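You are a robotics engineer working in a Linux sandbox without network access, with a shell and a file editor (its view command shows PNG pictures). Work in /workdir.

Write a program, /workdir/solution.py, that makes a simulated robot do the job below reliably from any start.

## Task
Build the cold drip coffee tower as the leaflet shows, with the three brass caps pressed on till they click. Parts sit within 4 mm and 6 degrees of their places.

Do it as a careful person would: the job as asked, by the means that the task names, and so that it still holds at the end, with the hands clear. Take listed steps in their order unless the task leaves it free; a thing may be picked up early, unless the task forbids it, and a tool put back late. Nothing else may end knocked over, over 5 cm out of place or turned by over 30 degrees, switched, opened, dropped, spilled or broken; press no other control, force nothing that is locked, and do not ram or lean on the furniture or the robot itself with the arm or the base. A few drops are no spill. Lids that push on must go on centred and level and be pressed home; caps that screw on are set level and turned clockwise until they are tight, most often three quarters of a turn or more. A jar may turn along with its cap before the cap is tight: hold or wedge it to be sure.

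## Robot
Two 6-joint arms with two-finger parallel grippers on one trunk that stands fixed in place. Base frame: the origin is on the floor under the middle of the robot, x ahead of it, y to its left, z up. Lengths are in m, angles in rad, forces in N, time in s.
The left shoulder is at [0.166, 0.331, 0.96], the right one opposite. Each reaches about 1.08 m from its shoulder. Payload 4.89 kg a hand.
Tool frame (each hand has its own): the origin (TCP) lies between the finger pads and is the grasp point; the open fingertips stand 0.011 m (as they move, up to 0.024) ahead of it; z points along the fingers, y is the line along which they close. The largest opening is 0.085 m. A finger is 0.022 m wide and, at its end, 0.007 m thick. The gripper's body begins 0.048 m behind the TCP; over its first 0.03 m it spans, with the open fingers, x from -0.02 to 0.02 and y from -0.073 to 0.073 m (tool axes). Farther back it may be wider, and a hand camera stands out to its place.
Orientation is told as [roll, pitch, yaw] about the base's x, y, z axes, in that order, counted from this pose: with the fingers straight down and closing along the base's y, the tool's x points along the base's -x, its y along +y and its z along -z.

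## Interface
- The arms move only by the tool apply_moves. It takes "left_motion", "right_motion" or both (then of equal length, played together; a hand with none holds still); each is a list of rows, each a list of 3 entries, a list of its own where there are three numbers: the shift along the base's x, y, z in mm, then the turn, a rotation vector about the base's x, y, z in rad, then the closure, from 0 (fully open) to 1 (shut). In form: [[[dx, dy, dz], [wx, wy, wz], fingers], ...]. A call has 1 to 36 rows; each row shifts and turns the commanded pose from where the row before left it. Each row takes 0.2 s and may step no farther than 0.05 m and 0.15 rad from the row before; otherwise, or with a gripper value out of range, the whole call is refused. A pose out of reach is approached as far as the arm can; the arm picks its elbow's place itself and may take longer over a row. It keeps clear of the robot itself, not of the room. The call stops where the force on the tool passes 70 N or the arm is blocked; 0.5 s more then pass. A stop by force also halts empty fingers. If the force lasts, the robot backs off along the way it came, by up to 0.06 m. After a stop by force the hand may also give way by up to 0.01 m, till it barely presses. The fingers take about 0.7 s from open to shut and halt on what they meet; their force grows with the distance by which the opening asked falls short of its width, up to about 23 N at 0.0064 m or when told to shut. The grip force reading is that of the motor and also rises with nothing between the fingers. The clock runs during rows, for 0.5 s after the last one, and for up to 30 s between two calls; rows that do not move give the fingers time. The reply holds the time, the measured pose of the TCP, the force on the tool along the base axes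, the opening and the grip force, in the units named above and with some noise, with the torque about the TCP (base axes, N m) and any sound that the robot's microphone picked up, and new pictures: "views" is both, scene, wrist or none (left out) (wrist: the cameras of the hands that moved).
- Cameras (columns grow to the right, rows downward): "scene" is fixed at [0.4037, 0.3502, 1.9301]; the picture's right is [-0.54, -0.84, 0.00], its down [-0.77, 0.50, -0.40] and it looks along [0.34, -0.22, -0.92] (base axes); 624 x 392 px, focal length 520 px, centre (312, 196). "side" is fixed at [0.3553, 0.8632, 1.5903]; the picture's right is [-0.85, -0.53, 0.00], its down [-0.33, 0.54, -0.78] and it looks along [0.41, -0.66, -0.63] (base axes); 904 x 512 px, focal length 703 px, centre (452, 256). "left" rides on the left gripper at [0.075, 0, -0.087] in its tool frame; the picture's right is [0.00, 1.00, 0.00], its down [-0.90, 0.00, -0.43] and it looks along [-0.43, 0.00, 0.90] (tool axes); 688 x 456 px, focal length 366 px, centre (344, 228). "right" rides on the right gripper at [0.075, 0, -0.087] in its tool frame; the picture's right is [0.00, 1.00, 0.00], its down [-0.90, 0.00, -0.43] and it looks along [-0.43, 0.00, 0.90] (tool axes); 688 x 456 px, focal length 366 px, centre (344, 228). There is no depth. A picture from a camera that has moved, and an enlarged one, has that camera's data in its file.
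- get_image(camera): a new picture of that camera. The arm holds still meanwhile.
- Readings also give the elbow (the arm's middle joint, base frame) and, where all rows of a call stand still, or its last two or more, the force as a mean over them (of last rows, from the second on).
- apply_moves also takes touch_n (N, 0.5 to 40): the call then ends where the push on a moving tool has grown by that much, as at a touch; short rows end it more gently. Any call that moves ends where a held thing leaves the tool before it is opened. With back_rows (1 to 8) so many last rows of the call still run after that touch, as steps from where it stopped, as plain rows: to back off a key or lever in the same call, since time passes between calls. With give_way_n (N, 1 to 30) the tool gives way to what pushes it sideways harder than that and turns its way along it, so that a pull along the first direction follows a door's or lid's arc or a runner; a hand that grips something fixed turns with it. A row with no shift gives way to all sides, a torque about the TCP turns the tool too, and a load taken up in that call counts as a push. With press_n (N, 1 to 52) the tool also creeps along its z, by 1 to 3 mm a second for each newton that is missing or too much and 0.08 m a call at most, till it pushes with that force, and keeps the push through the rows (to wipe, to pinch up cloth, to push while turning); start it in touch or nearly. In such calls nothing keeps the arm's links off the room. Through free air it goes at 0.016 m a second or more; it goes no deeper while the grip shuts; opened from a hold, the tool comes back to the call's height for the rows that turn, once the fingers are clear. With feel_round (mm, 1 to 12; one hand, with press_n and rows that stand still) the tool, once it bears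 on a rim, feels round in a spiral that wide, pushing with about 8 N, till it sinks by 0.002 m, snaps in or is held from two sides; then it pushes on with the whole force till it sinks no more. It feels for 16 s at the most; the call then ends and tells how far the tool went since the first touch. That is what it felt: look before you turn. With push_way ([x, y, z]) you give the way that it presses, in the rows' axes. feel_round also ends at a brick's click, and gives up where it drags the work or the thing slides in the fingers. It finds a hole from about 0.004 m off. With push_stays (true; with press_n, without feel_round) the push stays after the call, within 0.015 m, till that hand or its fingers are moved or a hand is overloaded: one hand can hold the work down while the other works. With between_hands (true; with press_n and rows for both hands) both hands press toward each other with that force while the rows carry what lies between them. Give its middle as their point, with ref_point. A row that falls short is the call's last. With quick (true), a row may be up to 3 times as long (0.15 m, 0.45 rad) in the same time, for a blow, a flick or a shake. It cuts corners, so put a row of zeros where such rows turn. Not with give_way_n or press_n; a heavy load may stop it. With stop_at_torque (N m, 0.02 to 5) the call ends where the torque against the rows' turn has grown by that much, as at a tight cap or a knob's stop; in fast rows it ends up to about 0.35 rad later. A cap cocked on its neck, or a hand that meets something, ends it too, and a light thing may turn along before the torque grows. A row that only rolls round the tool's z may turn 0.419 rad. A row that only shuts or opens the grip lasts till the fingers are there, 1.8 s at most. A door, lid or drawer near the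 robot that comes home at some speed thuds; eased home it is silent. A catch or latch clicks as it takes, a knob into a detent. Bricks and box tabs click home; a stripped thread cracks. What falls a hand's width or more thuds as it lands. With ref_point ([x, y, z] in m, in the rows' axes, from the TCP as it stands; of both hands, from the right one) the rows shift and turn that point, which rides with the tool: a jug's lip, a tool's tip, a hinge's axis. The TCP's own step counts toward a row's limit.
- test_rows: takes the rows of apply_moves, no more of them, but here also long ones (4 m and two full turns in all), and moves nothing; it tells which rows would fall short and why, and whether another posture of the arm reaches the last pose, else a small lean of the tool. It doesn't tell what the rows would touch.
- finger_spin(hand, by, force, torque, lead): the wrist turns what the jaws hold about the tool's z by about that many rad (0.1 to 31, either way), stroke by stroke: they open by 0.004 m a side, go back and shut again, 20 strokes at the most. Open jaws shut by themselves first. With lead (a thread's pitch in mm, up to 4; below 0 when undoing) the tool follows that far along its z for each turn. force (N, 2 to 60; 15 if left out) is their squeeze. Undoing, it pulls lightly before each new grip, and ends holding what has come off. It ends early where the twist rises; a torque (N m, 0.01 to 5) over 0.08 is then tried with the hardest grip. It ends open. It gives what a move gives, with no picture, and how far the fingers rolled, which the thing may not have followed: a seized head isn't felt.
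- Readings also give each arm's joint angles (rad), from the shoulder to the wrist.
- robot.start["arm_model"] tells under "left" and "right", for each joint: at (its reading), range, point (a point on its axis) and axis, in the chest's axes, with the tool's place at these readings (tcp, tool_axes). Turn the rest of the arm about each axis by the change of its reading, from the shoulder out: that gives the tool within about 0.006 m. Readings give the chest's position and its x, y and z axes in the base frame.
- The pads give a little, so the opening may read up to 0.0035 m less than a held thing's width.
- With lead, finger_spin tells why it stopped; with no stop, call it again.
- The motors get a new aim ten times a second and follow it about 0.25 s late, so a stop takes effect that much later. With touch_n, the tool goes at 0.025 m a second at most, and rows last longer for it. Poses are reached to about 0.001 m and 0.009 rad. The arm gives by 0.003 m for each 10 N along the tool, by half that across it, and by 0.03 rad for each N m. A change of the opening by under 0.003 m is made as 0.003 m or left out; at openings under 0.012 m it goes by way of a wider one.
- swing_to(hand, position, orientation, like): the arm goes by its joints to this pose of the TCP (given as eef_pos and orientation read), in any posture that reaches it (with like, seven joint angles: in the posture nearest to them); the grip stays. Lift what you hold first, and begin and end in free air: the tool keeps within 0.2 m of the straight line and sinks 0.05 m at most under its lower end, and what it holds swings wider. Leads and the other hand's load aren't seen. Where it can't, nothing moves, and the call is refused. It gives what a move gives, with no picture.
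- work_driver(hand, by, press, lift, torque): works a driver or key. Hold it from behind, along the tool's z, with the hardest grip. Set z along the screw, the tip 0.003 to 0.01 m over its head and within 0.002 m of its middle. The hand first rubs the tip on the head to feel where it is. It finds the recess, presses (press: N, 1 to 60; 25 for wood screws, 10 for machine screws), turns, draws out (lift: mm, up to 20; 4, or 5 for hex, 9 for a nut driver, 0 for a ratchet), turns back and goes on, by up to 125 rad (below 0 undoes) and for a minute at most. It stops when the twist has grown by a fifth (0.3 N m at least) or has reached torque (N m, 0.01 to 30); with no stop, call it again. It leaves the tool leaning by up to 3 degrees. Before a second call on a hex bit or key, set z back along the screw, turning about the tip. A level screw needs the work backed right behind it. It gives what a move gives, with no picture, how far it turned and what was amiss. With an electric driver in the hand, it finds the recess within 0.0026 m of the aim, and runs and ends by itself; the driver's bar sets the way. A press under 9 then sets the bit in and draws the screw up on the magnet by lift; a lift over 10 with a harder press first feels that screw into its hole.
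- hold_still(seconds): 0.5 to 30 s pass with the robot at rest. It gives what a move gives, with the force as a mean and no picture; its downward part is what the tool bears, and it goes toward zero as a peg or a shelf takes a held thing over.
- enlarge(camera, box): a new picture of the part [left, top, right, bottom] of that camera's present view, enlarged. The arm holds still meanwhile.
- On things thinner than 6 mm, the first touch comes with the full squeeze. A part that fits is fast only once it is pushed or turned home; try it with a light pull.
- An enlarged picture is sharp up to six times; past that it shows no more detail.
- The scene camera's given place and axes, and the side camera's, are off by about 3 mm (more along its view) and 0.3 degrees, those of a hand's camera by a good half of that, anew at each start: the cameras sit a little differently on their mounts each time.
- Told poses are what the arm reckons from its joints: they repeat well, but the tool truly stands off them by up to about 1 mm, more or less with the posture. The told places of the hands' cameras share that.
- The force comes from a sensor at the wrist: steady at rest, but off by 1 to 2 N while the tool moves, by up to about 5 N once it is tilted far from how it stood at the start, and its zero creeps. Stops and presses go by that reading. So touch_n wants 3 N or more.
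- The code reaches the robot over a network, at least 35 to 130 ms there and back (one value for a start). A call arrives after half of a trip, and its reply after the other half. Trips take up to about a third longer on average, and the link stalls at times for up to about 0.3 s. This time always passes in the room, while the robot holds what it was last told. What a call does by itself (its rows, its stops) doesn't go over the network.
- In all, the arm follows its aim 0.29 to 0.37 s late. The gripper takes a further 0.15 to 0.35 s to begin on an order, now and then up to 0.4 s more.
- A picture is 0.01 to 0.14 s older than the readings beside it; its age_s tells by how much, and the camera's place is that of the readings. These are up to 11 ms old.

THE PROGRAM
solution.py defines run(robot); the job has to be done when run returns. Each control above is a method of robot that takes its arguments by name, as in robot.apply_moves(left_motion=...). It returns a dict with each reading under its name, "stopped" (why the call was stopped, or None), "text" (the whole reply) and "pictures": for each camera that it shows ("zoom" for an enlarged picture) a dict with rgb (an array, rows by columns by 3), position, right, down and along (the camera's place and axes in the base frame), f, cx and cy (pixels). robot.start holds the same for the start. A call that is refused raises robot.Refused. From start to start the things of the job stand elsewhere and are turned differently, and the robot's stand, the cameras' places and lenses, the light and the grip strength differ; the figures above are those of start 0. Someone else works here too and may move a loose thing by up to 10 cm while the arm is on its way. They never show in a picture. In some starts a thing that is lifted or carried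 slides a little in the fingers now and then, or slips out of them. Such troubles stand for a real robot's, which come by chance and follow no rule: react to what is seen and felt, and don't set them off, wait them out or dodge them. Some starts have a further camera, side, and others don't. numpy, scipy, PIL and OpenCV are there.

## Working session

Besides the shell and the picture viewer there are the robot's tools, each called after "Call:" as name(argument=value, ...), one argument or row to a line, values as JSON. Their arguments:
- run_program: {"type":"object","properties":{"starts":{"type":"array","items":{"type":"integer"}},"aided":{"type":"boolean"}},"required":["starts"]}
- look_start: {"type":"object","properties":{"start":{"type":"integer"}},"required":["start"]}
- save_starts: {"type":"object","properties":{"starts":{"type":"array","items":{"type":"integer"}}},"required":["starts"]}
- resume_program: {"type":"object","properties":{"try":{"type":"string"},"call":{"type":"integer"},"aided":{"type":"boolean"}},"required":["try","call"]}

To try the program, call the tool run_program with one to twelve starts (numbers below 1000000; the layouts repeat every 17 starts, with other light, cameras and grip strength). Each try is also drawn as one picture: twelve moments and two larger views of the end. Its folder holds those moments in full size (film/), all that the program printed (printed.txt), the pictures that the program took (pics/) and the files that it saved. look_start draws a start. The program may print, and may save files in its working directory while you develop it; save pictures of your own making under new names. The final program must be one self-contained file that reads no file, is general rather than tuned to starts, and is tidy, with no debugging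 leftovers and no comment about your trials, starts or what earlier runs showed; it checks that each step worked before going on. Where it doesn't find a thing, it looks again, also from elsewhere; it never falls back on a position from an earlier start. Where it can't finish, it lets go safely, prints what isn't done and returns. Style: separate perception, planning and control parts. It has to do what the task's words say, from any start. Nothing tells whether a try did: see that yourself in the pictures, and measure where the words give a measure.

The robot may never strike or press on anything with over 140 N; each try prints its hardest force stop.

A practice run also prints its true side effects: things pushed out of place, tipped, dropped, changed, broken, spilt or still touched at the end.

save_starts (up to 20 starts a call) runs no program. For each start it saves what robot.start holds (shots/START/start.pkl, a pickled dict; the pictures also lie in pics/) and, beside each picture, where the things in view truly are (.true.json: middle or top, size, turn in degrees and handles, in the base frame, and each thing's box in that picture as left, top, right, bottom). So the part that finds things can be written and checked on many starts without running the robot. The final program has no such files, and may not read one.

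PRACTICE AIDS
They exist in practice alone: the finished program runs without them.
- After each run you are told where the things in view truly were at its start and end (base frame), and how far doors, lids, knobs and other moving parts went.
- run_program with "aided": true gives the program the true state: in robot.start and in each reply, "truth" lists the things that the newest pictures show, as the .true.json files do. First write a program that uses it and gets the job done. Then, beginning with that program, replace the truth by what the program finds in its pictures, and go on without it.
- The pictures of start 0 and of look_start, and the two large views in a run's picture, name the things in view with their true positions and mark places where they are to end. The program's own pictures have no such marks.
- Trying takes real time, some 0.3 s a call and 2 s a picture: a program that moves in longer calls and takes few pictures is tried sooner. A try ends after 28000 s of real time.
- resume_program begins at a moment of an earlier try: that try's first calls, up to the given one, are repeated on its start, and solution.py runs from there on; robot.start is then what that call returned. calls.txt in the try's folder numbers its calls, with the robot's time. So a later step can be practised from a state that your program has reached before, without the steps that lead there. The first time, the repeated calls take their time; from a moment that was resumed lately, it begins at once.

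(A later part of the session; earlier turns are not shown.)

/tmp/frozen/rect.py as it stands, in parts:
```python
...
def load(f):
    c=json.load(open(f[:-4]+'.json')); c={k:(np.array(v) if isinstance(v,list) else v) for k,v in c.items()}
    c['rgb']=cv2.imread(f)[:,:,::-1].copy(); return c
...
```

```bash
cd /workdir && ls runs/034_start91/pics | grep png | wc -l; python - <<'E'
import cv2,numpy as np,json,glob
d='runs/034_start91/pics/'
fs=sorted(glob.glob(d+'*.png'))
sel=[f for f in fs if 335<=int(f.split('/')[-1][:3])<=470]
for f in sel:
    j=json.load(open(f[:-4]+'.json')); print(f.split('/')[-1],np.round(j['position'],3),np.round(j['along'],2))
T=[]
for f in sel[:42]:
    im=cv2.resize(cv2.imread(f),(310,205)); cv2.putText(im,f.split('/')[-1][:-4],(4,14),0,.5,(0,255,255),1); T.append(im)
while len(T)%6: T.append(np.zeros_like(T[0]))
cv2.imwrite('/tmp/v.png',np.vstack([np.hstack(T[i:i+6]) for i in range(0,len(T),6)]))
E
```

```text
177
335_left.png [0.74  0.006 1.161] [ 0.57  0.07 -0.82]
338_left.png [0.649 0.001 0.97 ] [-0.05  0.   -1.  ]
341_left.png [0.686 0.001 0.877] [-0.06 -0.   -1.  ]
344_left.png [0.686 0.001 0.912] [-0.06 -0.   -1.  ]
352_left.png [0.642 0.072 0.928] [ 0.63 -0.52 -0.57]
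354_left.png [0.732 0.157 0.997] [ 0.14 -0.34 -0.93]
356_left.png [0.675 0.018 0.91 ] [ 0.27  0.04 -0.96]
361_right.png [0.627 0.029 0.9  ] [ 0.24 -0.45 -0.86]
364_right.png [ 0.674 -0.042  0.85 ] [ 0.21 -0.47 -0.86]
367_right.png [ 0.674 -0.042  0.886] [ 0.2  -0.47 -0.86]
370_right.png [ 0.66  -0.116  0.894] [ 0.    0.43 -0.9 ]
375_right.png [ 0.66  -0.116  0.958] [-0.    0.43 -0.9 ]
379_left.png [0.855 0.008 1.185] [ 0.27 -0.04 -0.96]
384_left.png [ 0.651 -0.038  0.97 ] [-0.06  0.   -1.  ]
387_left.png [ 0.688 -0.038  0.876] [-0.06  0.   -1.  ]
397_left.png [0.729 0.158 0.928] [ 0.53 -0.63 -0.57]
399_left.png [0.583 0.003 0.996] [ 0.4  -0.23 -0.88]
403_right.png [0.548 0.152 1.001] [ 0.43  0.1  -0.9 ]
405_right.png [ 0.634 -0.203  0.997] [ 0.42 -0.13 -0.9 ]
408_right.png [ 0.983 -0.191  1.058] [-0.1   0.25 -0.96]
411_left.png [0.679 0.37  0.996] [ 0.14  0.34 -0.93]
413_left.png [0.89  0.36  0.996] [ 0.43  0.1  -0.9 ]
416_right.png [ 0.736 -0.382  0.849] [ 0.98 -0.01 -0.21]
418_right.png [ 0.626 -0.145  0.802] [ 0.85  0.49 -0.2 ]
422_left.png [ 0.699 -0.035  0.918] [ 0.25 -0.1  -0.96]
425_right.png [ 0.635 -0.505  0.997] [ 0.3  -0.32 -0.9 ]
427_right.png [ 0.697 -0.081  0.908] [ 0.16  0.22 -0.96]
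433_right.png [ 1.    -0.481  0.997] [ 0.22 -0.29 -0.93]
436_left.png [0.587 0.041 0.818] [ 0.85 -0.49 -0.2 ]
438_left.png [ 0.701 -0.037  0.918] [ 0.25 -0.1  -0.96]
442_left.png [0.905 0.553 0.996] [ 0.33  0.3  -0.9 ]
446_right.png [ 1.016 -0.482  0.958] [ 0.26  0.64 -0.72]
448_right.png [0.764 0.107 0.927] [-0.14 -0.61 -0.78]
451_left.png [1.001 0.13  1.004] [ 0.25 -0.43 -0.87]
454_right.png [ 0.988 -0.175  1.054] [ 0.24 -0.1  -0.96]
459_left.png [0.578 0.024 0.913] [ 0.73  0.11 -0.68]
462_left.png [0.617 0.029 0.821] [ 0.73  0.12 -0.67]
465_left.png [0.616 0.03  0.862] [ 0.73  0.11 -0.67]
469_left.png [0.89  0.035 1.184] [ 0.29 -0.61 -0.74]
```

View /tmp/v.png

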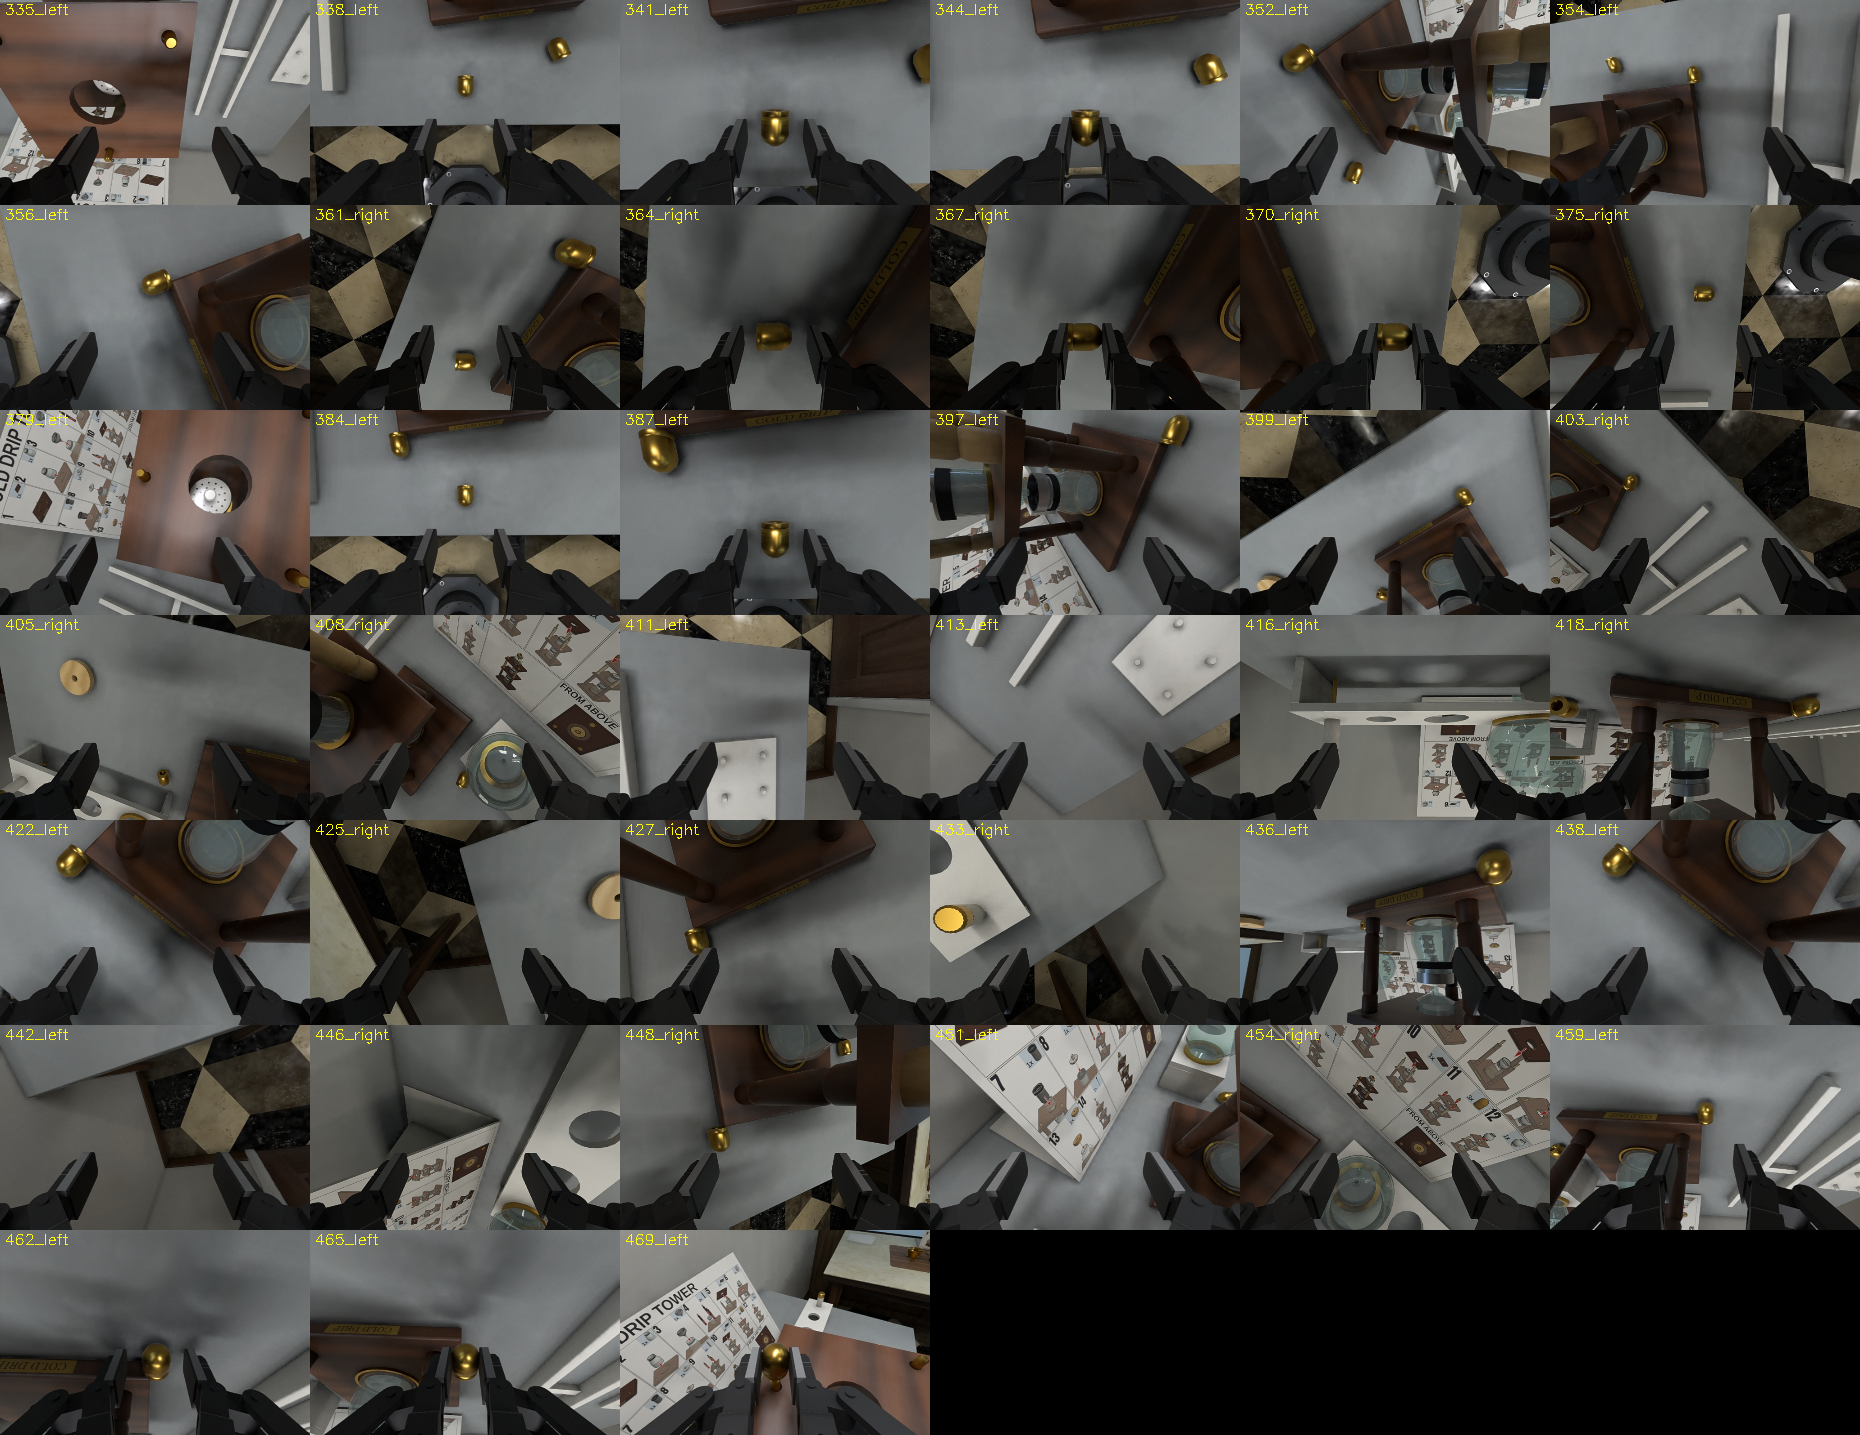

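```bash
cd /workdir && cat src/f_planning.py
```

```text
# ============================================================================
# Planning
# ============================================================================

ROOMY = 25 * MM
PAD_MARGIN, HAND_MARGIN, ARM_MARGIN = 1.2 * MM, 1 * MM, 8 * MM
# By how much the open fingers stand wider than the thing between them, and the cost of that.
SLACKS = {22 * MM: 0.0, 12 * MM: 0.5, 6 * MM: 1.5}


def gaps(things, balls):
    """The gap between each ball and the nearest thing or the table, cut off where it is roomy."""
    centres, radii = balls[..., :3].reshape(-1, 3), balls[..., 3].ravel()
    distance = centres[:, 2] - TABLE_HEIGHT
    for size in (radii < 16 * MM, radii >= 16 * MM):
        within = radii[size].max(initial=0) + ROOMY
        distance[size] = np.minimum(distance[size], distance_to(things, centres[size], within))
    return np.minimum(distance - radii, ROOMY).reshape(balls.shape[:-1])


def spare_room(arm, joints, opening, things):
    """For each set of joint angles, the room beyond the margins: at the pads, and at the rest of the arm."""
    spare, reached = np.full((len(joints), 2), -1.0), ~np.isnan(joints[:, 0])
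    if reached.any():
        hand, links = placed_balls(arm.poses(joints[reached]), hand_balls(opening)), arm.balls(joints[reached])
        camera, forearm = hand[:, -3:-2], links[:, :-4]
        folded = norm(camera[..., :3] - forearm[..., :3]) - camera[..., 3] - forearm[..., 3]
        at_hand, at_links = gaps(things, hand), np.minimum(gaps(things, links).min(1), folded.min(1) - 10 * MM)
        spare[reached, 0] = at_hand[:, :PAD_BALLS].min(1) - PAD_MARGIN
        spare[reached, 1] = np.minimum(at_hand[:, PAD_BALLS:].min(1) - HAND_MARGIN, at_links - ARM_MARGIN)
    return spare


def strain(joints, spare):
    """A cost for postures near the arm's limits and in tight places; endless where they are ruled out."""
    elbow, wrist, roll = joints[:, 2], np.abs(joints[:, 4]), np.abs(joints[:, 5])
    posture = 2 * np.maximum([0.65 - elbow, np.abs(wrist - np.pi / 2) - 0.8, roll - 2.6], 0).sum(0) + 0.1 * roll
    tightness = np.sum([2 * MM, 8 * MM] / (np.maximum(spare, 0) + 1.5 * MM), 1)
    return np.where(spare.min(1) > 0, posture + tightness, np.inf)


@dataclass(eq=False)
class Grip:
    """A way to hold a thing: the tool's pose in the thing's frame, and the width between the pads."""
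    hold: np.ndarray
    width: float
    cost: float = 0.0


# Where round things are gripped: the radius there, and heights over the foot, the best first.
BANDS = {"long post": (11.5, (90, 70, 110, 125)), "short post": (11.5, (70, 55, 90)), "carafe": (27, (72, 76)),
         "funnel": (28, (33, 36)), "chamber": (27.5, (66, 72)), "sieve": (28, (56, 58.5)),
         "spreader": (7.8, (19, 21)), "cap": (11, (12, 15)), "globe": (26.8, (116, 118)),
         "stopper": (29, (13, 15.5)), "needle": (10, (110, 112.5, 115))}
# Where else they may be gripped when they have fallen.
SPARE_BANDS = {"long post": [(11.5, (50, 32, 8)), (5, (153,))], "short post": [(11.5, (35, 100, 8)), (5, (123,))],
               "carafe": [(36, (28, 8))], "funnel": [(5.3, (3,))], "chamber": [(27.5, (28,)), (34, (47.5,))],
               "sieve": [(23.6, (32, 12))], "spreader": [(27, (8.5,)), (20.3, (3,))], "stopper": [(23.6, (3,))],
               "globe": [(34, (36.5,))], "needle": [(3, (80, 60, 40, 20))]}
TILTS = np.array([0, 12, 22, 30, 38, 45, 52, 60, 68, 76, 90, 105, 120, 135, 150, 165, 180]) * DEG


def pinch(contact, width, tilt, bite, aside=0):
    """The tool that pinches along y at the contact's pose, tilted about y.

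    Its tips are `bite` beyond the contact, and its pads' middle is `aside` from it (mm).
    """
    return contact @ turn(-Y * tilt) @ frame((aside * MM, 0, fingertip(width) - bite * MM), FINGERS_DOWN)


def round_grips(radius, heights, manner):
    tilts = steps(150, 4) * DEG if manner == "fine" else np.r_[TILTS, -TILTS[1:-1]]
    contacts = {"usual": [(16, 0), (10, 0), (5.5, 0)], "spare": [(10, 0), (5.5, 0), (3, 0)],
                "fine": [(7, 0), (3.5, 0), (4.5, 6), (4.5, -6)]}[manner]
    for (rank, height), tilt, (bite, aside) in itertools.product(enumerate(heights), tilts, contacts):
        hold = pinch(frame(Z * height * MM), 2 * radius * MM, tilt, bite, aside)
        sights = carry(inverse(hold @ CAMERA_MOUNT), [(0, 0, 0), (0, 0, -35 * MM)])
        unseen = np.sum(np.abs(np.arctan2(sights[:, 1], sights[:, 2])) > 28 * DEG)
        cost = 0.15 * rank + 4 / bite + 0.15 * abs(aside) + 0.5 * unseen + 0.7 * abs(tilt - 25 * DEG) ** 0.5
        yield Grip(hold, 2 * radius * MM, cost)


def end_grips(kind):
    """One pad goes on the thing's foot, the other one on its top."""
    shape = SHAPES[kind]
    for side, aside, bite in itertools.product((1, -1), steps(5, 2.5), (8, 5.5, 3.5, 2)):
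        contact = frame(shape.middle) @ turn(X * side * np.pi / 2)
        yield Grip(pinch(contact, shape.high[2], 0, bite, aside), shape.high[2], 1 + 4 / bite + 0.1 * abs(aside))


def plate_grips():
    """One finger goes into the middle hole, the other one on the edge."""
    board = SHAPES["plate"].solids[0]
    for side, half_turn, tilt in itertools.product(range(4), (0, np.pi), steps(32, 4) * DEG):
        finger = 11 * MM / np.cos(tilt) + board.half[2] * abs(np.tan(tilt))
        width = board.half[1] - np.sqrt(board.holes[0, 2] ** 2 - finger ** 2)
        contact = turn(Z * side * np.pi / 2) @ upright((0, width / 2 - board.half[1], board.half[2]), half_turn)
        for bite in (12, 4):
            yield Grip(pinch(contact, width, tilt, bite), width, 6 / bite + 5 * abs(tilt) + 240 * tilt ** 4)


def is_clean(kind, grip):
    """Whether nothing but the pads' faces touches the thing in this grip."""
    balls = placed_balls(grip.hold[None], hand_balls(grip.width))[0, PAD_BALLS:]
    room = SHAPES[kind].distance(balls[:, :3], 60 * MM) - balls[:, 3]
    return room.min() > 3.5 * MM and pad_gap(Thing(kind, np.eye(4)), grip.hold, grip.width) > -0.45 * MM


@cache
def grip_sets(kind, manner):
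    """The usual, the fine, the spare or the endwise grips, in sets of about one width."""
    if manner == "endwise":
        sets = [end_grips(kind)] if kind in ("cap", "spreader", "stopper") else []
    elif manner == "spare":
        sets = [round_grips(*spare, manner) for spare in SPARE_BANDS.get(kind, [])]
    else:
        sets = [plate_grips() if kind == "plate" else round_grips(*BANDS[kind], manner)]
    return list(filter(None, ([grip for grip in grips if is_clean(kind, grip)] for grips in sets)))


@dataclass
class Load:
    """A thing in a hand: the grip that is planned with, the hold as measured, and how it showed when it was gripped.

    `illusion` is the shift, in the tool's frame, from where the thing is to where the hand's camera shows it.
    """
    thing: Thing
    arm: Arm
    grip: Grip
    hold: np.ndarray
    support: float
    illusion: np.ndarray
    in_doubt: bool = False
    parkings_tried: int = 0


@dataclass
class Access:
    """How a hand gets at a thing: its pose there, the shifts by which it leaves, and by how much it cuts the margins.

    `meant` is the thing's pose in the tool's frame once the fingers have shut on it.
    """
    tool: np.ndarray
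    meant: np.ndarray
    opening: float
    empty_way: np.ndarray
    loaded_way: np.ndarray
    leeway: float


class Site:
    """The ways in which one arm can hold a thing at one pose, by grip and by spin about the thing's axis.

    With skews (degrees about the upright), also the ways in which the pads turn the thing as they shut.
    """

    def __init__(self, arm, thing, others, grips, rise=0.0, step=15, leeway=0.0, skews=(0,)):
        self.arm, self.thing, self.others, self.rise, self.leeway, self.accesses = arm, thing, others, rise, leeway, {}
        spins = np.arange(0, 1 if thing.kind == "plate" else 360, step)
        turns = grid(skews, spins) * DEG
        poses = np.array([spun(thing, skew) @ thing.pose @ turn(Z * spin) for skew, spin in turns])
        self.spins = turns[:, 1]
        tools = poses @ np.array([grip.hold for grip in grips])[:, None]
        joints = arm.joints(tools.reshape(-1, 4, 4))
        joints[tools[..., 2, 2].ravel() > 0.3] = np.nan
        costs = [strain(batch, spare_room(arm, batch, grips[0].width, others) + leeway)
                 for batch in np.array_split(joints, len(joints) // 3000 + 1)]
        self.grips, self.tools = grips, tools
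        self.costs = np.concatenate(costs).reshape(tools.shape[:2]) + 5 * np.abs(turns[:, 0])

    def narrowed(self):
        """Drops the grips that are ruled out; None if all are."""
        kept = np.flatnonzero(np.isfinite(self.costs.min(1)))
        self.grips, self.tools, self.costs = [self.grips[k] for k in kept], self.tools[kept], self.costs[kept]
        return self if len(kept) else None

    def along(self, tool, shifts, opening, things):
        joints = self.arm.joints(np.array([shifted(tool, shift) for shift in shifts]))
        spare = spare_room(self.arm, joints, opening, things) + self.leeway
        jumps = np.r_[False, np.abs(np.diff(joints, axis=0)).max(1) > 0.5]
        return np.where(jumps, np.inf, strain(joints, spare))

    def empty_way(self, tool, width):
        """The cost, the opening and the shift of the best straight way out for the open hand."""
        back, ways = -tool[:3, 2], []
        itself = self.thing.shape.distance
        directions = [back, unit(back + Z), Z, unit(back * [1, 1, 0] + 0.05 * Z)]
        for (rank, direction), slack in itertools.product(enumerate(directions), SLACKS):
            opening, shifts = min(width + slack, FULL_OPENING), np.outer(np.linspace(0, 0.1, 15), direction)
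            balls = placed_balls(np.array([inverse(self.thing.pose) @ shifted(tool, shift) for shift in shifts]),
                                 hand_balls(opening))
            room = (itself(balls[..., :3].reshape(-1, 3), 60 * MM).reshape(len(shifts), -1) - balls[..., 3]).min(1)
            costs = np.where(room > 2 * MM - self.leeway, self.along(tool, shifts, opening, self.others), np.inf)
            costs = np.maximum.accumulate(costs) + 12 * (0.1 - norm(shifts)) + 0.3 * rank + SLACKS[slack]
            end = int(np.argmin(np.where(room > 8 * MM, costs, np.inf)[7:])) + 7
            ways.append((costs[end], opening, shifts[end]))
            if costs[end] < 2 + SLACKS[slack]:
                break
        return min(ways, key=lambda way: way[0])

    def loaded_way(self, tool, width):
        """The cost and the shift of a straight way out that brings the held thing clear of the others."""
        skin = carry(self.thing.pose, self.thing.shape.skin)
        lengths = np.arange(0, 0.15, 0.006)
        back = unit(-tool[:3, 2] * [1, 1, 0] - 0.01 * X)
        sideways = [unit(carry(turn(Z * yaw * DEG), back) + slope * Z)
                    for yaw, slope in [(0, 0.25)] + [(yaw, 0.04) for yaw in (0, 40, -40, 90, -90)]]
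        for direction in [Z] if self.rise else [Z] + sideways:
            shifts = np.outer(lengths, direction)
            points = (skin + shifts[:, None]).reshape(-1, 3)
            room = distance_to(self.others, points, ROOMY).reshape(len(shifts), -1).min(1)
            costs = np.where(room > min(room[0], 0) - 1.5 * MM, self.along(tool, shifts, width, self.others), np.inf)
            costs = np.maximum.accumulate(costs) + 80 * np.maximum(18 * MM - room, 0)
            costs += 50 * np.maximum(max(self.rise, 20 * MM) + 16 * MM - lengths, 0) + lengths
            end = int(np.argmin(np.where((room > 5 * MM) & (lengths > self.rise), costs, np.inf)))
            if end:
                return costs[end], shifts[end]
        return np.inf, None

    def settle(self, index):
        """The access by a grip's cheapest spin; None while that spin's cost is still being raised to its true one."""
        key = index, int(np.argmin(self.costs[index]))
        if key in self.accesses:
            return self.accesses[key]
        tool, width = self.tools[key], self.grips[index].width
        cost, loaded = self.loaded_way(tool, width)
        if np.isfinite(cost):
            empty_cost, opening, empty = self.empty_way(tool, width)
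            meant = inverse(turn(Z * self.spins[key[1]]) @ self.grips[index].hold)
            self.accesses[key] = Access(tool, meant, opening, empty, loaded, self.leeway)
            cost = (cost + empty_cost) / 2
        self.costs[key] = max(cost - 0.4, self.costs[key])
        return None


def common_grip(sites, limit=np.inf):
    """The cheapest grip that suits all the sites, as (cost, grip, accesses); None if none is under the limit."""
    own = np.array([grip.cost for grip in sites[0].grips])
    while True:
        totals = own + sum(site.costs.min(1) for site in sites)
        index = int(np.argmin(totals))
        if not totals[index] < limit:
            return None
        accesses = [site.settle(index) for site in sites]
        if None not in accesses:
            return totals[index], sites[0].grips[index], accesses


@dataclass
class Transfer:
    """One arm takes a thing to a pose; `depth` is how far the thing goes into or onto something there."""
    arm: Arm
    grip: Grip
    pick: Access
    target: np.ndarray
    depth: float
    cost: float


RACK_DEPTHS = {"globe": 34, "chamber": 45, "funnel": 18, "needle": 100, "long post": 15, "short post": 15}
# The leans at which things are put down on the bare table.
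TABLE_LEANS = {"plate": 0, "carafe": 0, "sieve": 0, "spreader": 0, "stopper": 0, "cap": 90, "long post": 90,
               "short post": 90, "needle": 86, "funnel": 48, "chamber": 75, "globe": 70}


def free_spots(kind, others, count):
    """Places on the table with room for a thing and for a hand over it."""
    spots = grid(np.arange(0.66, 0.9, 0.02), np.arange(-0.5, 0.5, 0.02), [TABLE_HEIGHT])
    columns = (spots[:, None] + np.outer([0.008, 0.03, 0.06, 0.16, 0.28], Z)).reshape(-1, 3)
    room = distance_to(others, columns, 0.2).reshape(len(spots), -1).min(1)
    breadth = norm(SHAPES[kind].hull[:, :2]).max()
    merits = np.where((room > breadth + 30 * MM) & (spots[:, 0] > TABLE_EDGE + breadth + 30 * MM),
                      np.minimum(room, breadth + 0.09) - 0.15 * np.abs(spots[:, 1]), -np.inf)
    for _ in range(count):
        if np.isfinite(merits.max()):
            spot = spots[np.argmax(merits)]
            merits[norm(spots - spot) < 0.11] = -np.inf
            yield spot


def table_places(kind, lean, others):
    yaws = (0, 90, 180, 270) if kind == "plate" else (180, 135, 225, 90, 270, 0) if lean else (0,)
    for spot in free_spots(kind, others, 5):
        yield from ((upright(spot, yaw * DEG) @ rest_pose(kind, lean), 0.0) for yaw in yaws)


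def parking_places(kind, others):
    """Poses, with their depths, in which a thing can be put down for a while."""
    for slot in World(others).free_slots(kind):
        depth = RACK_DEPTHS.get(kind, 0) * MM
        yield from ((slot @ turn(Z * yaw), depth) for yaw in np.arange(0, 360, 90 if kind == "plate" else 360) * DEG)
    yield from table_places(kind, TABLE_LEANS[kind], others)


ARMS = [Arm(hand) for hand in HANDS]
ALL_ARMS = ARMS + [Arm(hand, flipped=True) for hand in HANDS]
# Ever wider searches for a way to pick a thing up: arms, manners of grip with their steps in spin, leeway, surcharge.
SEARCHES = [(ARMS, {"usual": 15}, 0, 0), (ARMS, {"endwise": 5, "fine": 5, "spare": 10}, 0, 0),
            (ALL_ARMS, {"endwise": 1.5, "fine": 6, "spare": 6}, 3 * MM, 8)]
GOOD_TRANSFER, REGRIP_SAVING = 6.0, 2.0


def pick_sites(thing, others, search=SEARCHES[0]):
    arms, manners, leeway, _ = search
    skews = (0, 10, -10, 20, -20) if leeway and thing.kind == "cap" else (0,)
    sites = [Site(arm, thing, others, grips, 0, step, leeway, skews).narrowed()
             for arm in arms for manner, step in manners.items() for grips in grip_sets(thing.kind, manner)]
    return sorted(filter(None, sites), key=lambda site: site.costs.min())


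def pick_cost(thing, others):
    """How hard it is to pick the thing up at all."""
    best = np.inf
    for search in SEARCHES:
        for site in pick_sites(thing, others, search) if best > GOOD_TRANSFER + search[3] else []:
            best = min(best, (common_grip([site], best) or [np.inf])[0] + search[3])
    return best


def best_transfer(picks, target, others, depth, limit=np.inf):
    """The cheapest transfer from one of the sites to the target pose."""
    best = None
    for pick in picks:
        if pick.costs.min() < limit:
            place = Site(pick.arm, Thing(pick.thing.kind, target), others, pick.grips, depth)
            found = common_grip([pick, place], limit)
            if found:
                limit, grip, (access, _) = found
                best = Transfer(pick.arm, grip, access, target, depth, limit)
    return best


def plan_transfers(thing, others, target, depth, later=None):
    """The transfers that bring a thing to its target: straight there, or else by way of a parking place.

    With `later`, the things that will stand about when its turn comes, it is parked now in any case.
    """
    best, least = [], np.inf
    for search in SEARCHES:
        surcharge = search[3]
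        picks = pick_sites(thing, others, search) if least > GOOD_TRANSFER + surcharge + 1 else []
        picks = [site for site in picks if common_grip([site], least - surcharge)]
        direct = None if later else best_transfer(picks, target, others, depth, least - surcharge)
        if direct:
            best, least = [direct], direct.cost + surcharge
        for pose, sunk in parking_places(thing.kind, later or others) if picks and least > GOOD_TRANSFER else []:
            limit, regrip = least - surcharge + REGRIP_SAVING, pick_sites(Thing(thing.kind, pose), later or others)
            second = best_transfer(regrip, target, later or others, depth, limit)
            first = second and best_transfer(picks, pose, others, sunk, limit - second.cost)
            if first:
                best, least = [first, second], first.cost + second.cost + surcharge - REGRIP_SAVING
                if second.cost < GOOD_TRANSFER:
                    break
    return best


def plan_righting(thing, others):
    """For a thing that no plan suits: a transfer to a free place, as nearly upright as the hand can turn it."""
    for search in SEARCHES:
        picks = [site for site in pick_sites(thing, others, search) if common_grip([site])]
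        for lean in sorted((0, 30, 55, 75, 90), reverse=thing.kind == "cap") if picks else ():
            for pose, depth in table_places(thing.kind, lean, others):
                transfer = best_transfer(picks, pose, others, depth)
                if transfer:
                    return transfer
    return None


def plan_putting(load, target, depth, others):
    """How the hand gets at the target with the thing as it holds it; None if it can't."""
    for leeway in (0, 3 * MM):
        found = common_grip([Site(load.arm, Thing(load.thing.kind, target), others, [load.grip], depth, 5, leeway)])
        if found:
            return found[2][0]
    return None


def plan_setting_down(load, tool, others):
    """Poses of the tool, the best first, in which it all but sets its load down on a free place, however that sits."""
    thing, options = Thing(load.thing.kind, tool @ inverse(load.hold)), []
    rightings = [np.eye(4), turn(Rotation.align_vectors(-Z, tool[:3, 2])[0].as_rotvec())]
    stands = World(others).free_slots("plate") if thing.kind == "plate" else []
    spots = [*free_spots(thing.kind, others, 5), *(stand[:3, 3] for stand in stands)]
    for spot, righting, yaw in itertools.product(spots, rightings, steps(180, 30) * DEG):
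        motion = upright(spot, yaw) @ righting @ frame(-thing.middle)
        balls, bottom = placed_balls((motion @ tool)[None], hand_balls(load.grip.width))[0], thing.moved(motion).bottom
        lowest = min(bottom, np.min(balls[:, 2] - balls[:, 3]))
        low = shifted(motion @ tool, Z * (spot[2] + 10 * MM - lowest))
        joints = load.arm.joints(np.array([shifted(low, Z * height) for height in np.linspace(0, 0.08, 5)]))
        cost = strain(joints, spare_room(load.arm, joints, load.grip.width, others)).max()
        if np.isfinite(cost):
            options.append((cost + 40 * (bottom - lowest) + 0.5 * norm(turn_between(tool, low)), low))
    return [low for _, low in sorted(options, key=lambda option: option[0])]


def plan_leaving(load, tool, others):
    """The opening and the shift with which the hand gets clear of what it has held."""
    thing = Thing(load.thing.kind, tool @ inverse(load.hold))
    cost, opening, way = Site(load.arm, thing, others, [load.grip], leeway=3 * MM).empty_way(tool, load.grip.width)
    return (opening, way) if np.isfinite(cost) else (min(load.grip.width + 6 * MM, FULL_OPENING), 0 * way)


class Router:
    """Finds an arm's way through free air, as corners in joint space."""

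    LEVERS = np.array([0.9, 0.9, 0.6, 0.35, 0.3, 0.18])
    # Ever wider searches: the numbers of chance detours and of steps out of the ends, and the room (mm) that is wanted.
    TRIES = [(0, 0, 10), (30, 0, 10), (90, 0, 10), (90, 0, 4), (60, 20, 4), (60, 25, 1), (200, 10, 1)]
    chance = np.random.default_rng(0)

    def __init__(self, arm, things, opening, load=np.zeros((0, 3))):
        self.arm, self.things, self.opening = arm, things, opening
        self.load = np.c_[load, np.zeros(len(load))]

    def room(self, joints):
        load = gaps(self.things, placed_balls(self.arm.poses(joints), self.load)) + 2 * MM
        return np.minimum(spare_room(self.arm, joints, self.opening, self.things).min(1), load.min(1, initial=ROOMY))

    def is_clear(self, joints, ends, rooms, wanted):
        """Whether each posture has room enough; near the ends it needs hardly more than they have."""
        poses, away = self.arm.poses(joints), norm((joints[:, None] - ends) * self.LEVERS)
        needed = np.minimum((np.minimum(rooms, 0.6 * rooms) - 1 * MM + 12 * wanted * away).min(1), wanted)
        over_table = min(TABLE_EDGE + 0.04, self.arm.poses(ends)[:, 0, 3].min() - 0.02)
        nearest = over_table if len(self.load) and wanted > 5 * MM else 0.33
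        return (self.room(joints) > needed) & (poses[:, 0, 3] > nearest) & (poses[:, 2, 3] < 1.45)

    def way_out(self, joints, count):
        """Postures that lead in so many small steps from a tight place up into the open."""
        way = [joints]
        for _ in range(count):
            trials = way[-1] + self.chance.normal(0, 7 * MM, (80, 6)) / self.LEVERS
            trials = np.vstack([way[-1], trials[~np.isnan(self.arm.joints(self.arm.poses(trials))[:, 0])]])
            rooms = np.min([self.room(trials), self.room((trials + way[-1]) / 2), np.full(len(trials), 12 * MM)], 0)
            way.append(trials[np.argmax(rooms + 0.15 * self.arm.poses(trials)[:, 2, 3])])
        return way

    def detours(self, ends, count):
        """Postures about the two ends, and so many by chance about and under the way between them."""
        chance = self.chance
        shifts = grid([0, -0.06, -0.16], [0], [0, 0.03, 0.07, 0.12, 0.18, 0.27])[1:]
        if len(self.load):
            shifts = np.vstack([shifts, grid(steps(0.14, 0.04), steps(0.11, 0.11), [0.012])])
        shares = np.r_[np.repeat([0, 1], len(shifts)), np.clip(chance.uniform(-0.4, 1.4, count), 0, 1)]
        poses = self.arm.poses(ends[0] + shares[:, None] * (ends[1] - ends[0]))
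        strays = chance.uniform((-0.3, -0.2, -0.05), (0.05, 0.2, 0.35), (count, 3)) * chance.uniform(0.1, 1, (count, 1))
        poses[:, :3, 3] += np.vstack([shifts, shifts, strays])
        if len(self.load):
            lowered = poses.copy()
            lowered[:, 2, 3] -= self.heights(poses) - chance.uniform(0.14, 0.4, len(poses)) ** 2
            poses = np.vstack([poses, lowered])
        joints = self.arm.joints(poses)
        return joints[~np.isnan(joints[:, 0])]

    def heights(self, poses):
        """How high the load hangs over the table."""
        return placed_balls(poses, self.load)[..., 2].min(1) - TABLE_HEIGHT

    def hazards(self, corners):
        """The weight of each leg: a load is best carried low, and far from the table's edge."""
        if not len(self.load):
            return 1
        poses = self.arm.poses(corners)
        inland = np.minimum(poses[:, 0, 3] - TABLE_EDGE, TABLE_SIDE - np.abs(poses[:, 1, 3]))
        hazards = 1 + 25 * self.heights(poses) * (1 + 12 * np.maximum(0.2 - inland, 0))
        return np.add.outer(hazards, hazards) / 2

    def route(self, start, goal):
        ends = np.array([start, goal])
        rooms = self.room(ends)
        for count, way_steps, room in self.TRIES[2 if len(self.load) else 0:]:
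            first, last, wanted = self.way_out(start, way_steps), self.way_out(goal, way_steps), room * MM
            detours = np.vstack([*first[1:], *last[1:], self.detours(np.array([first[-1], last[-1]]), count)])
            corners = np.vstack([ends, detours[self.is_clear(detours, ends, rooms, wanted)]])
            lengths, clear = norm((corners[:, None] - corners) * self.LEVERS), set()
            costs = lengths * self.hazards(corners) + 0.1
            while True:
                onward, path = dijkstra(costs, indices=1, return_predecessors=True)[1], [0]
                while onward[path[-1]] >= 0:
                    path.append(onward[path[-1]])
                if path[-1] != 1:
                    break
                for leg in sorted(set(zip(path, path[1:])) - clear, key=min):
                    joints = np.linspace(*corners[list(leg)], int(lengths[leg] / (12 * MM)) + 8)
                    if not all(self.is_clear(part, ends, rooms, wanted).all() for part in (joints[3::6], joints)):
                        costs[leg] = costs[leg[::-1]] = np.inf
                        break
                    clear.add(leg)
                else:
                    return corners[path]
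        return None


def plan_looks(world, points, distances, arms, former_eyes):
    """Arms and their joint angles from which the hand's camera sees the points anew, the best first."""
    aim, looks = points.mean(0), []
    slants = [(0, 0)] + list(itertools.product((20, 38, 55, 70), range(0, 360, 30)))
    for (slant, bearing), distance in itertools.product(slants, distances):
        sight = upright(aim, bearing * DEG) @ turn(Y * (np.pi - slant * DEG)) @ frame(-Z * distance)
        tools = np.array([sight @ turn(Z * roll) @ turn(-X * 8 * DEG) for roll in np.arange(0, 360, 45) * DEG])
        likeness = max([unit(eye - aim) @ -sight[:3, 2] for eye in former_eyes], default=0)
        cost = 0.3 * abs(slant - 25) * DEG + distance + 10 * max(likeness - 0.8, 0)
        looks.append((sight[:3, 3], cost, tools @ inverse(CAMERA_MOUNT)))
    options = []
    for arm in arms:
        joints = arm.joints(np.vstack([tools for _, _, tools in looks]))
        room = spare_room(arm, joints, FULL_OPENING, world.things + world.lost)
        costs = strain(joints, room - 8 * MM).reshape(len(looks), -1)
        for (eye, cost, _), rolls, postures in zip(looks, costs, joints.reshape(len(looks), -1, 6)):
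            seen = in_sight(eye, points, world.things).mean() if np.isfinite(rolls.min()) else 0
            if seen:
                options.append((cost + 0.2 * rolls.min() - 3 * seen, arm, postures[np.argmin(rolls)]))
    return [option[1:] for option in sorted(options, key=lambda option: option[0])]
```

```bash
cd /workdir && grep -n "TABLE_EDGE\s*[,=]" src/*.py | head -3; sed -n '/^class Step/,/^class World/p' src/b_shapes.py | head -120; sed -n '/^def fit_bearers/,/^def /p' src/*.py; python - <<'E'
import glob,json,numpy as np
for s in range(17):
    for f in glob.glob(f'shots/{s}/pics/*scene*.true.json')[:1]:
        T=json.load(open(f)); T=T['things'] if isinstance(T,dict) else T
        for t in T:
            if t['name']=='tower base': print(s,np.round(t['centre'],3),t.get('turn',t.get('yaw')),end=' | ')
E
```

```text
src/b_shapes.py:246:TABLE_HEIGHT, TABLE_EDGE, TABLE_SIDE = 0.74, 0.6, 0.6
src/e_hunting.py:204:        places = chance.uniform((TABLE_EDGE, -0.68, 0), (1.15, 0.68, 0), (4 * count, 3))
src/f_planning.py:465:        inland = np.minimum(poses[:, 0, 3] - TABLE_EDGE, TABLE_SIDE - np.abs(poses[:, 1, 3]))
class Step:
    """A step of the leaflet: a kind of part, what bears it, its foot's place on that (mm) and how deep it goes in."""
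    name: str
    kind: str
    bearers: tuple
    seat: tuple
    depth: float

    def target(self, built):
        """The part's pose in the tower, from the parts built in so far."""
        feet = np.array([carry(built[name].pose, np.array(self.seat) * MM) for name in self.bearers])
        if len(feet) == 1:
            return upright(feet[0])
        holes = np.array(PINS) * MM @ [1, 1j]
        yaw = np.angle(np.vdot(holes - holes.mean(), feet[:, :2] @ [1, 1j]))
        return upright(feet.mean(0), yaw) @ frame((-holes.mean().real, -holes.mean().imag, 0))


def leaflet_steps(base):
    """The leaflet's steps in their order; of three like parts the farthest goes first."""
    corners = sorted(range(3), key=lambda k: -carry(base.pose, np.r_[PINS[k], 0] * MM)[0])
    return [Step("carafe", "carafe", ("base",), (0, 0, 20), 4),
            Step("funnel", "funnel", ("carafe",), (0, 0, 56), 26),
            *[Step(f"long post {k}", "long post", ("base",), (*PINS[k], 20), 15) for k in corners],
            Step("lower plate", "plate", tuple(f"long post {k}" for k in range(3)), (0, 0, 135), 27),
            Step("chamber", "chamber", ("lower plate",), (0, 0, -33), 45),
            Step("sieve", "sieve", ("chamber",), (0, 0, 30), 50),
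            Step("spreader", "spreader", ("sieve",), (0, 0, 55), 7),
            *[Step(f"short post {k}", "short post", (f"long post {k}",), (0, 0, 147), 15) for k in corners],
            Step("upper plate", "plate", tuple(f"short post {k}" for k in range(3)), (0, 0, 105), 27),
            *[Step(f"cap {k}", "cap", (f"short post {k}",), (0, 0, 117), 15) for k in corners],
            Step("globe", "globe", ("upper plate",), (0, 0, -22), 34),
            Step("stopper", "stopper", ("globe",), (0, 0, 115), 7),
            Step("needle", "needle", ("stopper",), (0, 0, -81), 100)]
def fit_bearers(step, built, view, things):
    """Fits the tower about a step's place as a whole, then each part that is to bear the next one.

    Gives the whole's fit and the bearers as this view shows them.
    """
    seat = step.target(built)[:3, 3]
    near = [part for part in built.values() if part.position[2] + part.shape.high[2] > seat[2] - 40 * MM]
    others = [thing for thing in things if thing not in near]
    whole = EdgeFitter(near, [view], others).fit(Freedom.level(seat, 1.6, 0, 0.2))
    motion = whole.motion if whole.support > 0.3 else np.eye(4)
    shown = {part: part.moved(motion) for part in near}
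    bearers = {}
    for name in step.bearers:
        part = shown[built[name]]
        around = others + [each for each in shown.values() if each is not part]
        own = EdgeFitter([part], [view], around).fit(Freedom.level(seat, 0.5, 0))
        bearers[name] = part.moved(own.motion) if own.support > 0.35 else part
    return whole, bearers


# ============================================================================
# Perception: hunting for a thing that has fallen or been moved
# ============================================================================

def ray_lengths(origins, ways, things, opaque=False):
0 [0.841 0.058 0.757] -89.0 | 1 [0.841 0.142 0.757] -86.0 | 2 [0.812 0.005 0.757] -175.0 | 3 [0.853 0.08  0.757] -90.0 | 4 [0.886 0.042 0.757] 7.0 | 5 [0.88  0.05  0.757] -82.0 | 6 [ 0.849 -0.039  0.757] -83.0 | 7 [ 0.873 -0.066  0.757] -75.0 | 8 [0.858 0.055 0.757] -97.0 | 9 [0.886 0.029 0.757] -155.0 | 10 [0.833 0.019 0.757] -90.0 | 11 [0.835 0.035 0.757] -165.0 | 12 [0.86  0.021 0.757] -85.0 | 13 [ 0.795 -0.02   0.757] -178.0 | 14 [0.868 0.044 0.757] -100.0 | 15 [0.924 0.055 0.757] -1.0 | 16 [0.86  0.095 0.757] -101.0 | 
```

```bash
cd /workdir && grep -h "plan cap" runs/03[23]_*/log.txt | awk '{print $NF}' | grep -c "+"; grep -h "plan cap" runs/03[23]_*/log.txt | wc -l; grep -h "plan " runs/03[23]_*/log.txt | grep "+" | awk '{print $2}' | sort | uniq -c; for d in runs/03[23]_*; do echo -n "${d#runs/}: "; grep "plan cap" $d/log.txt | sed 's/  plan cap //; s/\/h[0-9-]*//g' | tr -s ' ' | tr '\n' ';'; echo; done
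```

```text
15
94
     15 cap
      5 globe
     18 plate
      1 spreader
      2 stopper
032_start61: [ 647.5 -462.5 751. ] r68/5.0;[700.3 99.6 751. ] l-68/5.5;[ 789.3 -319. 751. ] r90/4.6;
032_start62: [651. -67.2 751. ] l90/3.8+l68/4.8;[661.5 2.9 751. ] l68/5.0;[ 662.2 -120. 751. ] l68/4.8;[699. -48. 750.4] r76/5.4;[699. -49. 750.4] r76/5.4;[661.3 -82.1 751. ] r68/5.0;[ 957.4 -267.8 751. ] rFE/6.3+l90/4.6;[660.5 -78.5 751. ] l90/4.7;
032_start63: [ 731.3 -409.6 751. ] r68/5.6;[ 853.3 -229.3 751. ] r84/4.9;[ 861.2 -175.8 751. ] r92/6.3;
032_start64: [656.1 -89.5 751. ] l68/5.0;[ 726.5 -161.2 751. ] r100/4.1+r68/4.8;[ 660.4 -218.4 751. ] r68/4.8;[ 893.6 -473.5 751. ] rE/5.3+l76/4.7;[ 660.7 -221.5 751. ] l76/4.7;
032_start65: [687.5 -42.1 751. ] r68/5.1;[ 719.4 -342.7 751. ] r76/5.5;[ 822.5 -115.5 751. ] r76/4.7;
032_start66: [658.5 135.2 751. ] r76/5.0;[785.1 -42.2 751. ] r96/4.4+l68/5.2;[660.1 1.5 751. ] l68/5.2;[ 800.5 -351. 751. ] r90/5.3;
032_start67: [ 732.5 -354.1 751. ] r68/5.2;[799.5 -60.7 751. ] l68/5.3;[864.4 -56.2 751. ] r100/5.1;
032_start68: [917.1 -81.5 751. ] lE/5.0+l90/4.6;[660.1 -99.3 751. ] l68/5.3;[ 666.8 -226.5 751. ] r90/4.4;[ 726.1 -405.2 751. ] r90/4.5;
032_start69: [ 656.7 -232. 751. ] r68/5.5;[667.5 -89.6 751. ] r90/4.3;[ 891.9 -289.7 751. ] rE/4.7+l90/4.8;[660.7 -0.5 751. ] l90/4.8;
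032_start70: [659.4 -44.7 751. ] l68/5.7;[664.6 10. 751. ] rE/4.4+l68/5.0;[ 660.2 -180. 751. ] l68/5.0;[ 781.5 -328.7 751. ] r90/4.4;
032_start71: [650.9 -45.9 751. ] r68/5.2;[ 770.8 -182.1 751. ] r90/4.4;[815.3 -81.8 751. ] r68/4.9;
032_start72: [686. 36. 751.] r68/5.0;[ 705.5 -384.4 751. ] r68/4.8;[ 790.6 -145.5 751. ] r90/4.3;[ 812.5 -169.1 748.1] r90/5.5;
033_start73: [653. 146.2 751. ] l68/5.1;[ 772.6 -368.7 751. ] r90/4.4;[ 804.9 -412.3 751. ] r76/5.4;
033_start74: [997.7 -85.3 751. ] r56/5.6+l76/4.9;[660.6 2.3 751. ] l68/5.3;[ 708.5 -118.2 751. ] r90/5.6;[ 870.1 -191.4 751. ] r104/6.3;
033_start75: [652.4 -47.2 751. ] l68/4.8;[ 654.1 -105.2 751. ] l76/4.7;[ 660.5 -156.2 751. ] r90/4.4;
033_start76: [674.5 51.6 751. ] r-68/5.6;[ 817.3 -153.1 751. ] r76/4.9;[844. -99.5 751. ] r90/4.5;
033_start77: [ 661.7 -154.3 751. ] r68/4.8;[684.8 107.3 751. ] r68/4.9;[ 735.6 -462.2 751. ] r90/4.5;
033_start78: [ 646.3 -461.8 751. ] r68/5.0;[699.6 98.4 751. ] l-76/5.6;[ 788.1 -318.9 751. ] r90/4.6;[ 743.5 -348.7 750. ] r90/5.2;
033_start79: [650.9 -66.8 751. ] l90/3.9+l68/5.0;[ 659.9 -118.3 751. ] l68/5.0;[661.4 3.4 751. ] r68/4.9;[ 957.3 -267.8 751. ] rFE/6.7+l90/4.6;[ 958.4 -268.4 751. ] rFE/7.5+l90/4.6;[660.8 -78.5 751. ] l90/4.7;
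033_start80: [ 766.8 -329.6 751. ] r68/5.5;[ 851.2 -229.6 751. ] r90/6.3;[ 861. -177.6 751. ] rE/4.1+l90/4.5;[660.9 39.1 751. ] l90/4.5;
033_start81: [655.7 -90.7 751. ] l68/5.0;[ 726.1 -162.4 751. ] r104/6.7;[ 894. -473.6 751. ] rE/5.2+l76/4.7;[ 660.4 -220.8 751. ] l76/4.7;[ 637.9 -175.2 748.3] l90/5.3;
033_start82: [687.1 -42.7 751. ] r68/5.1;[ 719.4 -342.5 751. ] r76/5.5;[ 823.8 -115.4 751. ] r76/4.8;
033_start83: [657.6 135.1 751. ] r76/5.0;[784.4 -42.2 751. ] r100/4.5+l68/5.2;[660. 1.7 751. ] l68/5.2;[ 798.9 -352.2 751. ] r90/5.3;
033_start84: [ 733.1 -354.3 751. ] r68/5.1;[800.1 -61. 751. ] r76/5.3;[864.4 -55.8 751. ] r92/4.8;[864.2 -56.7 751. ] r96/5.1;
```

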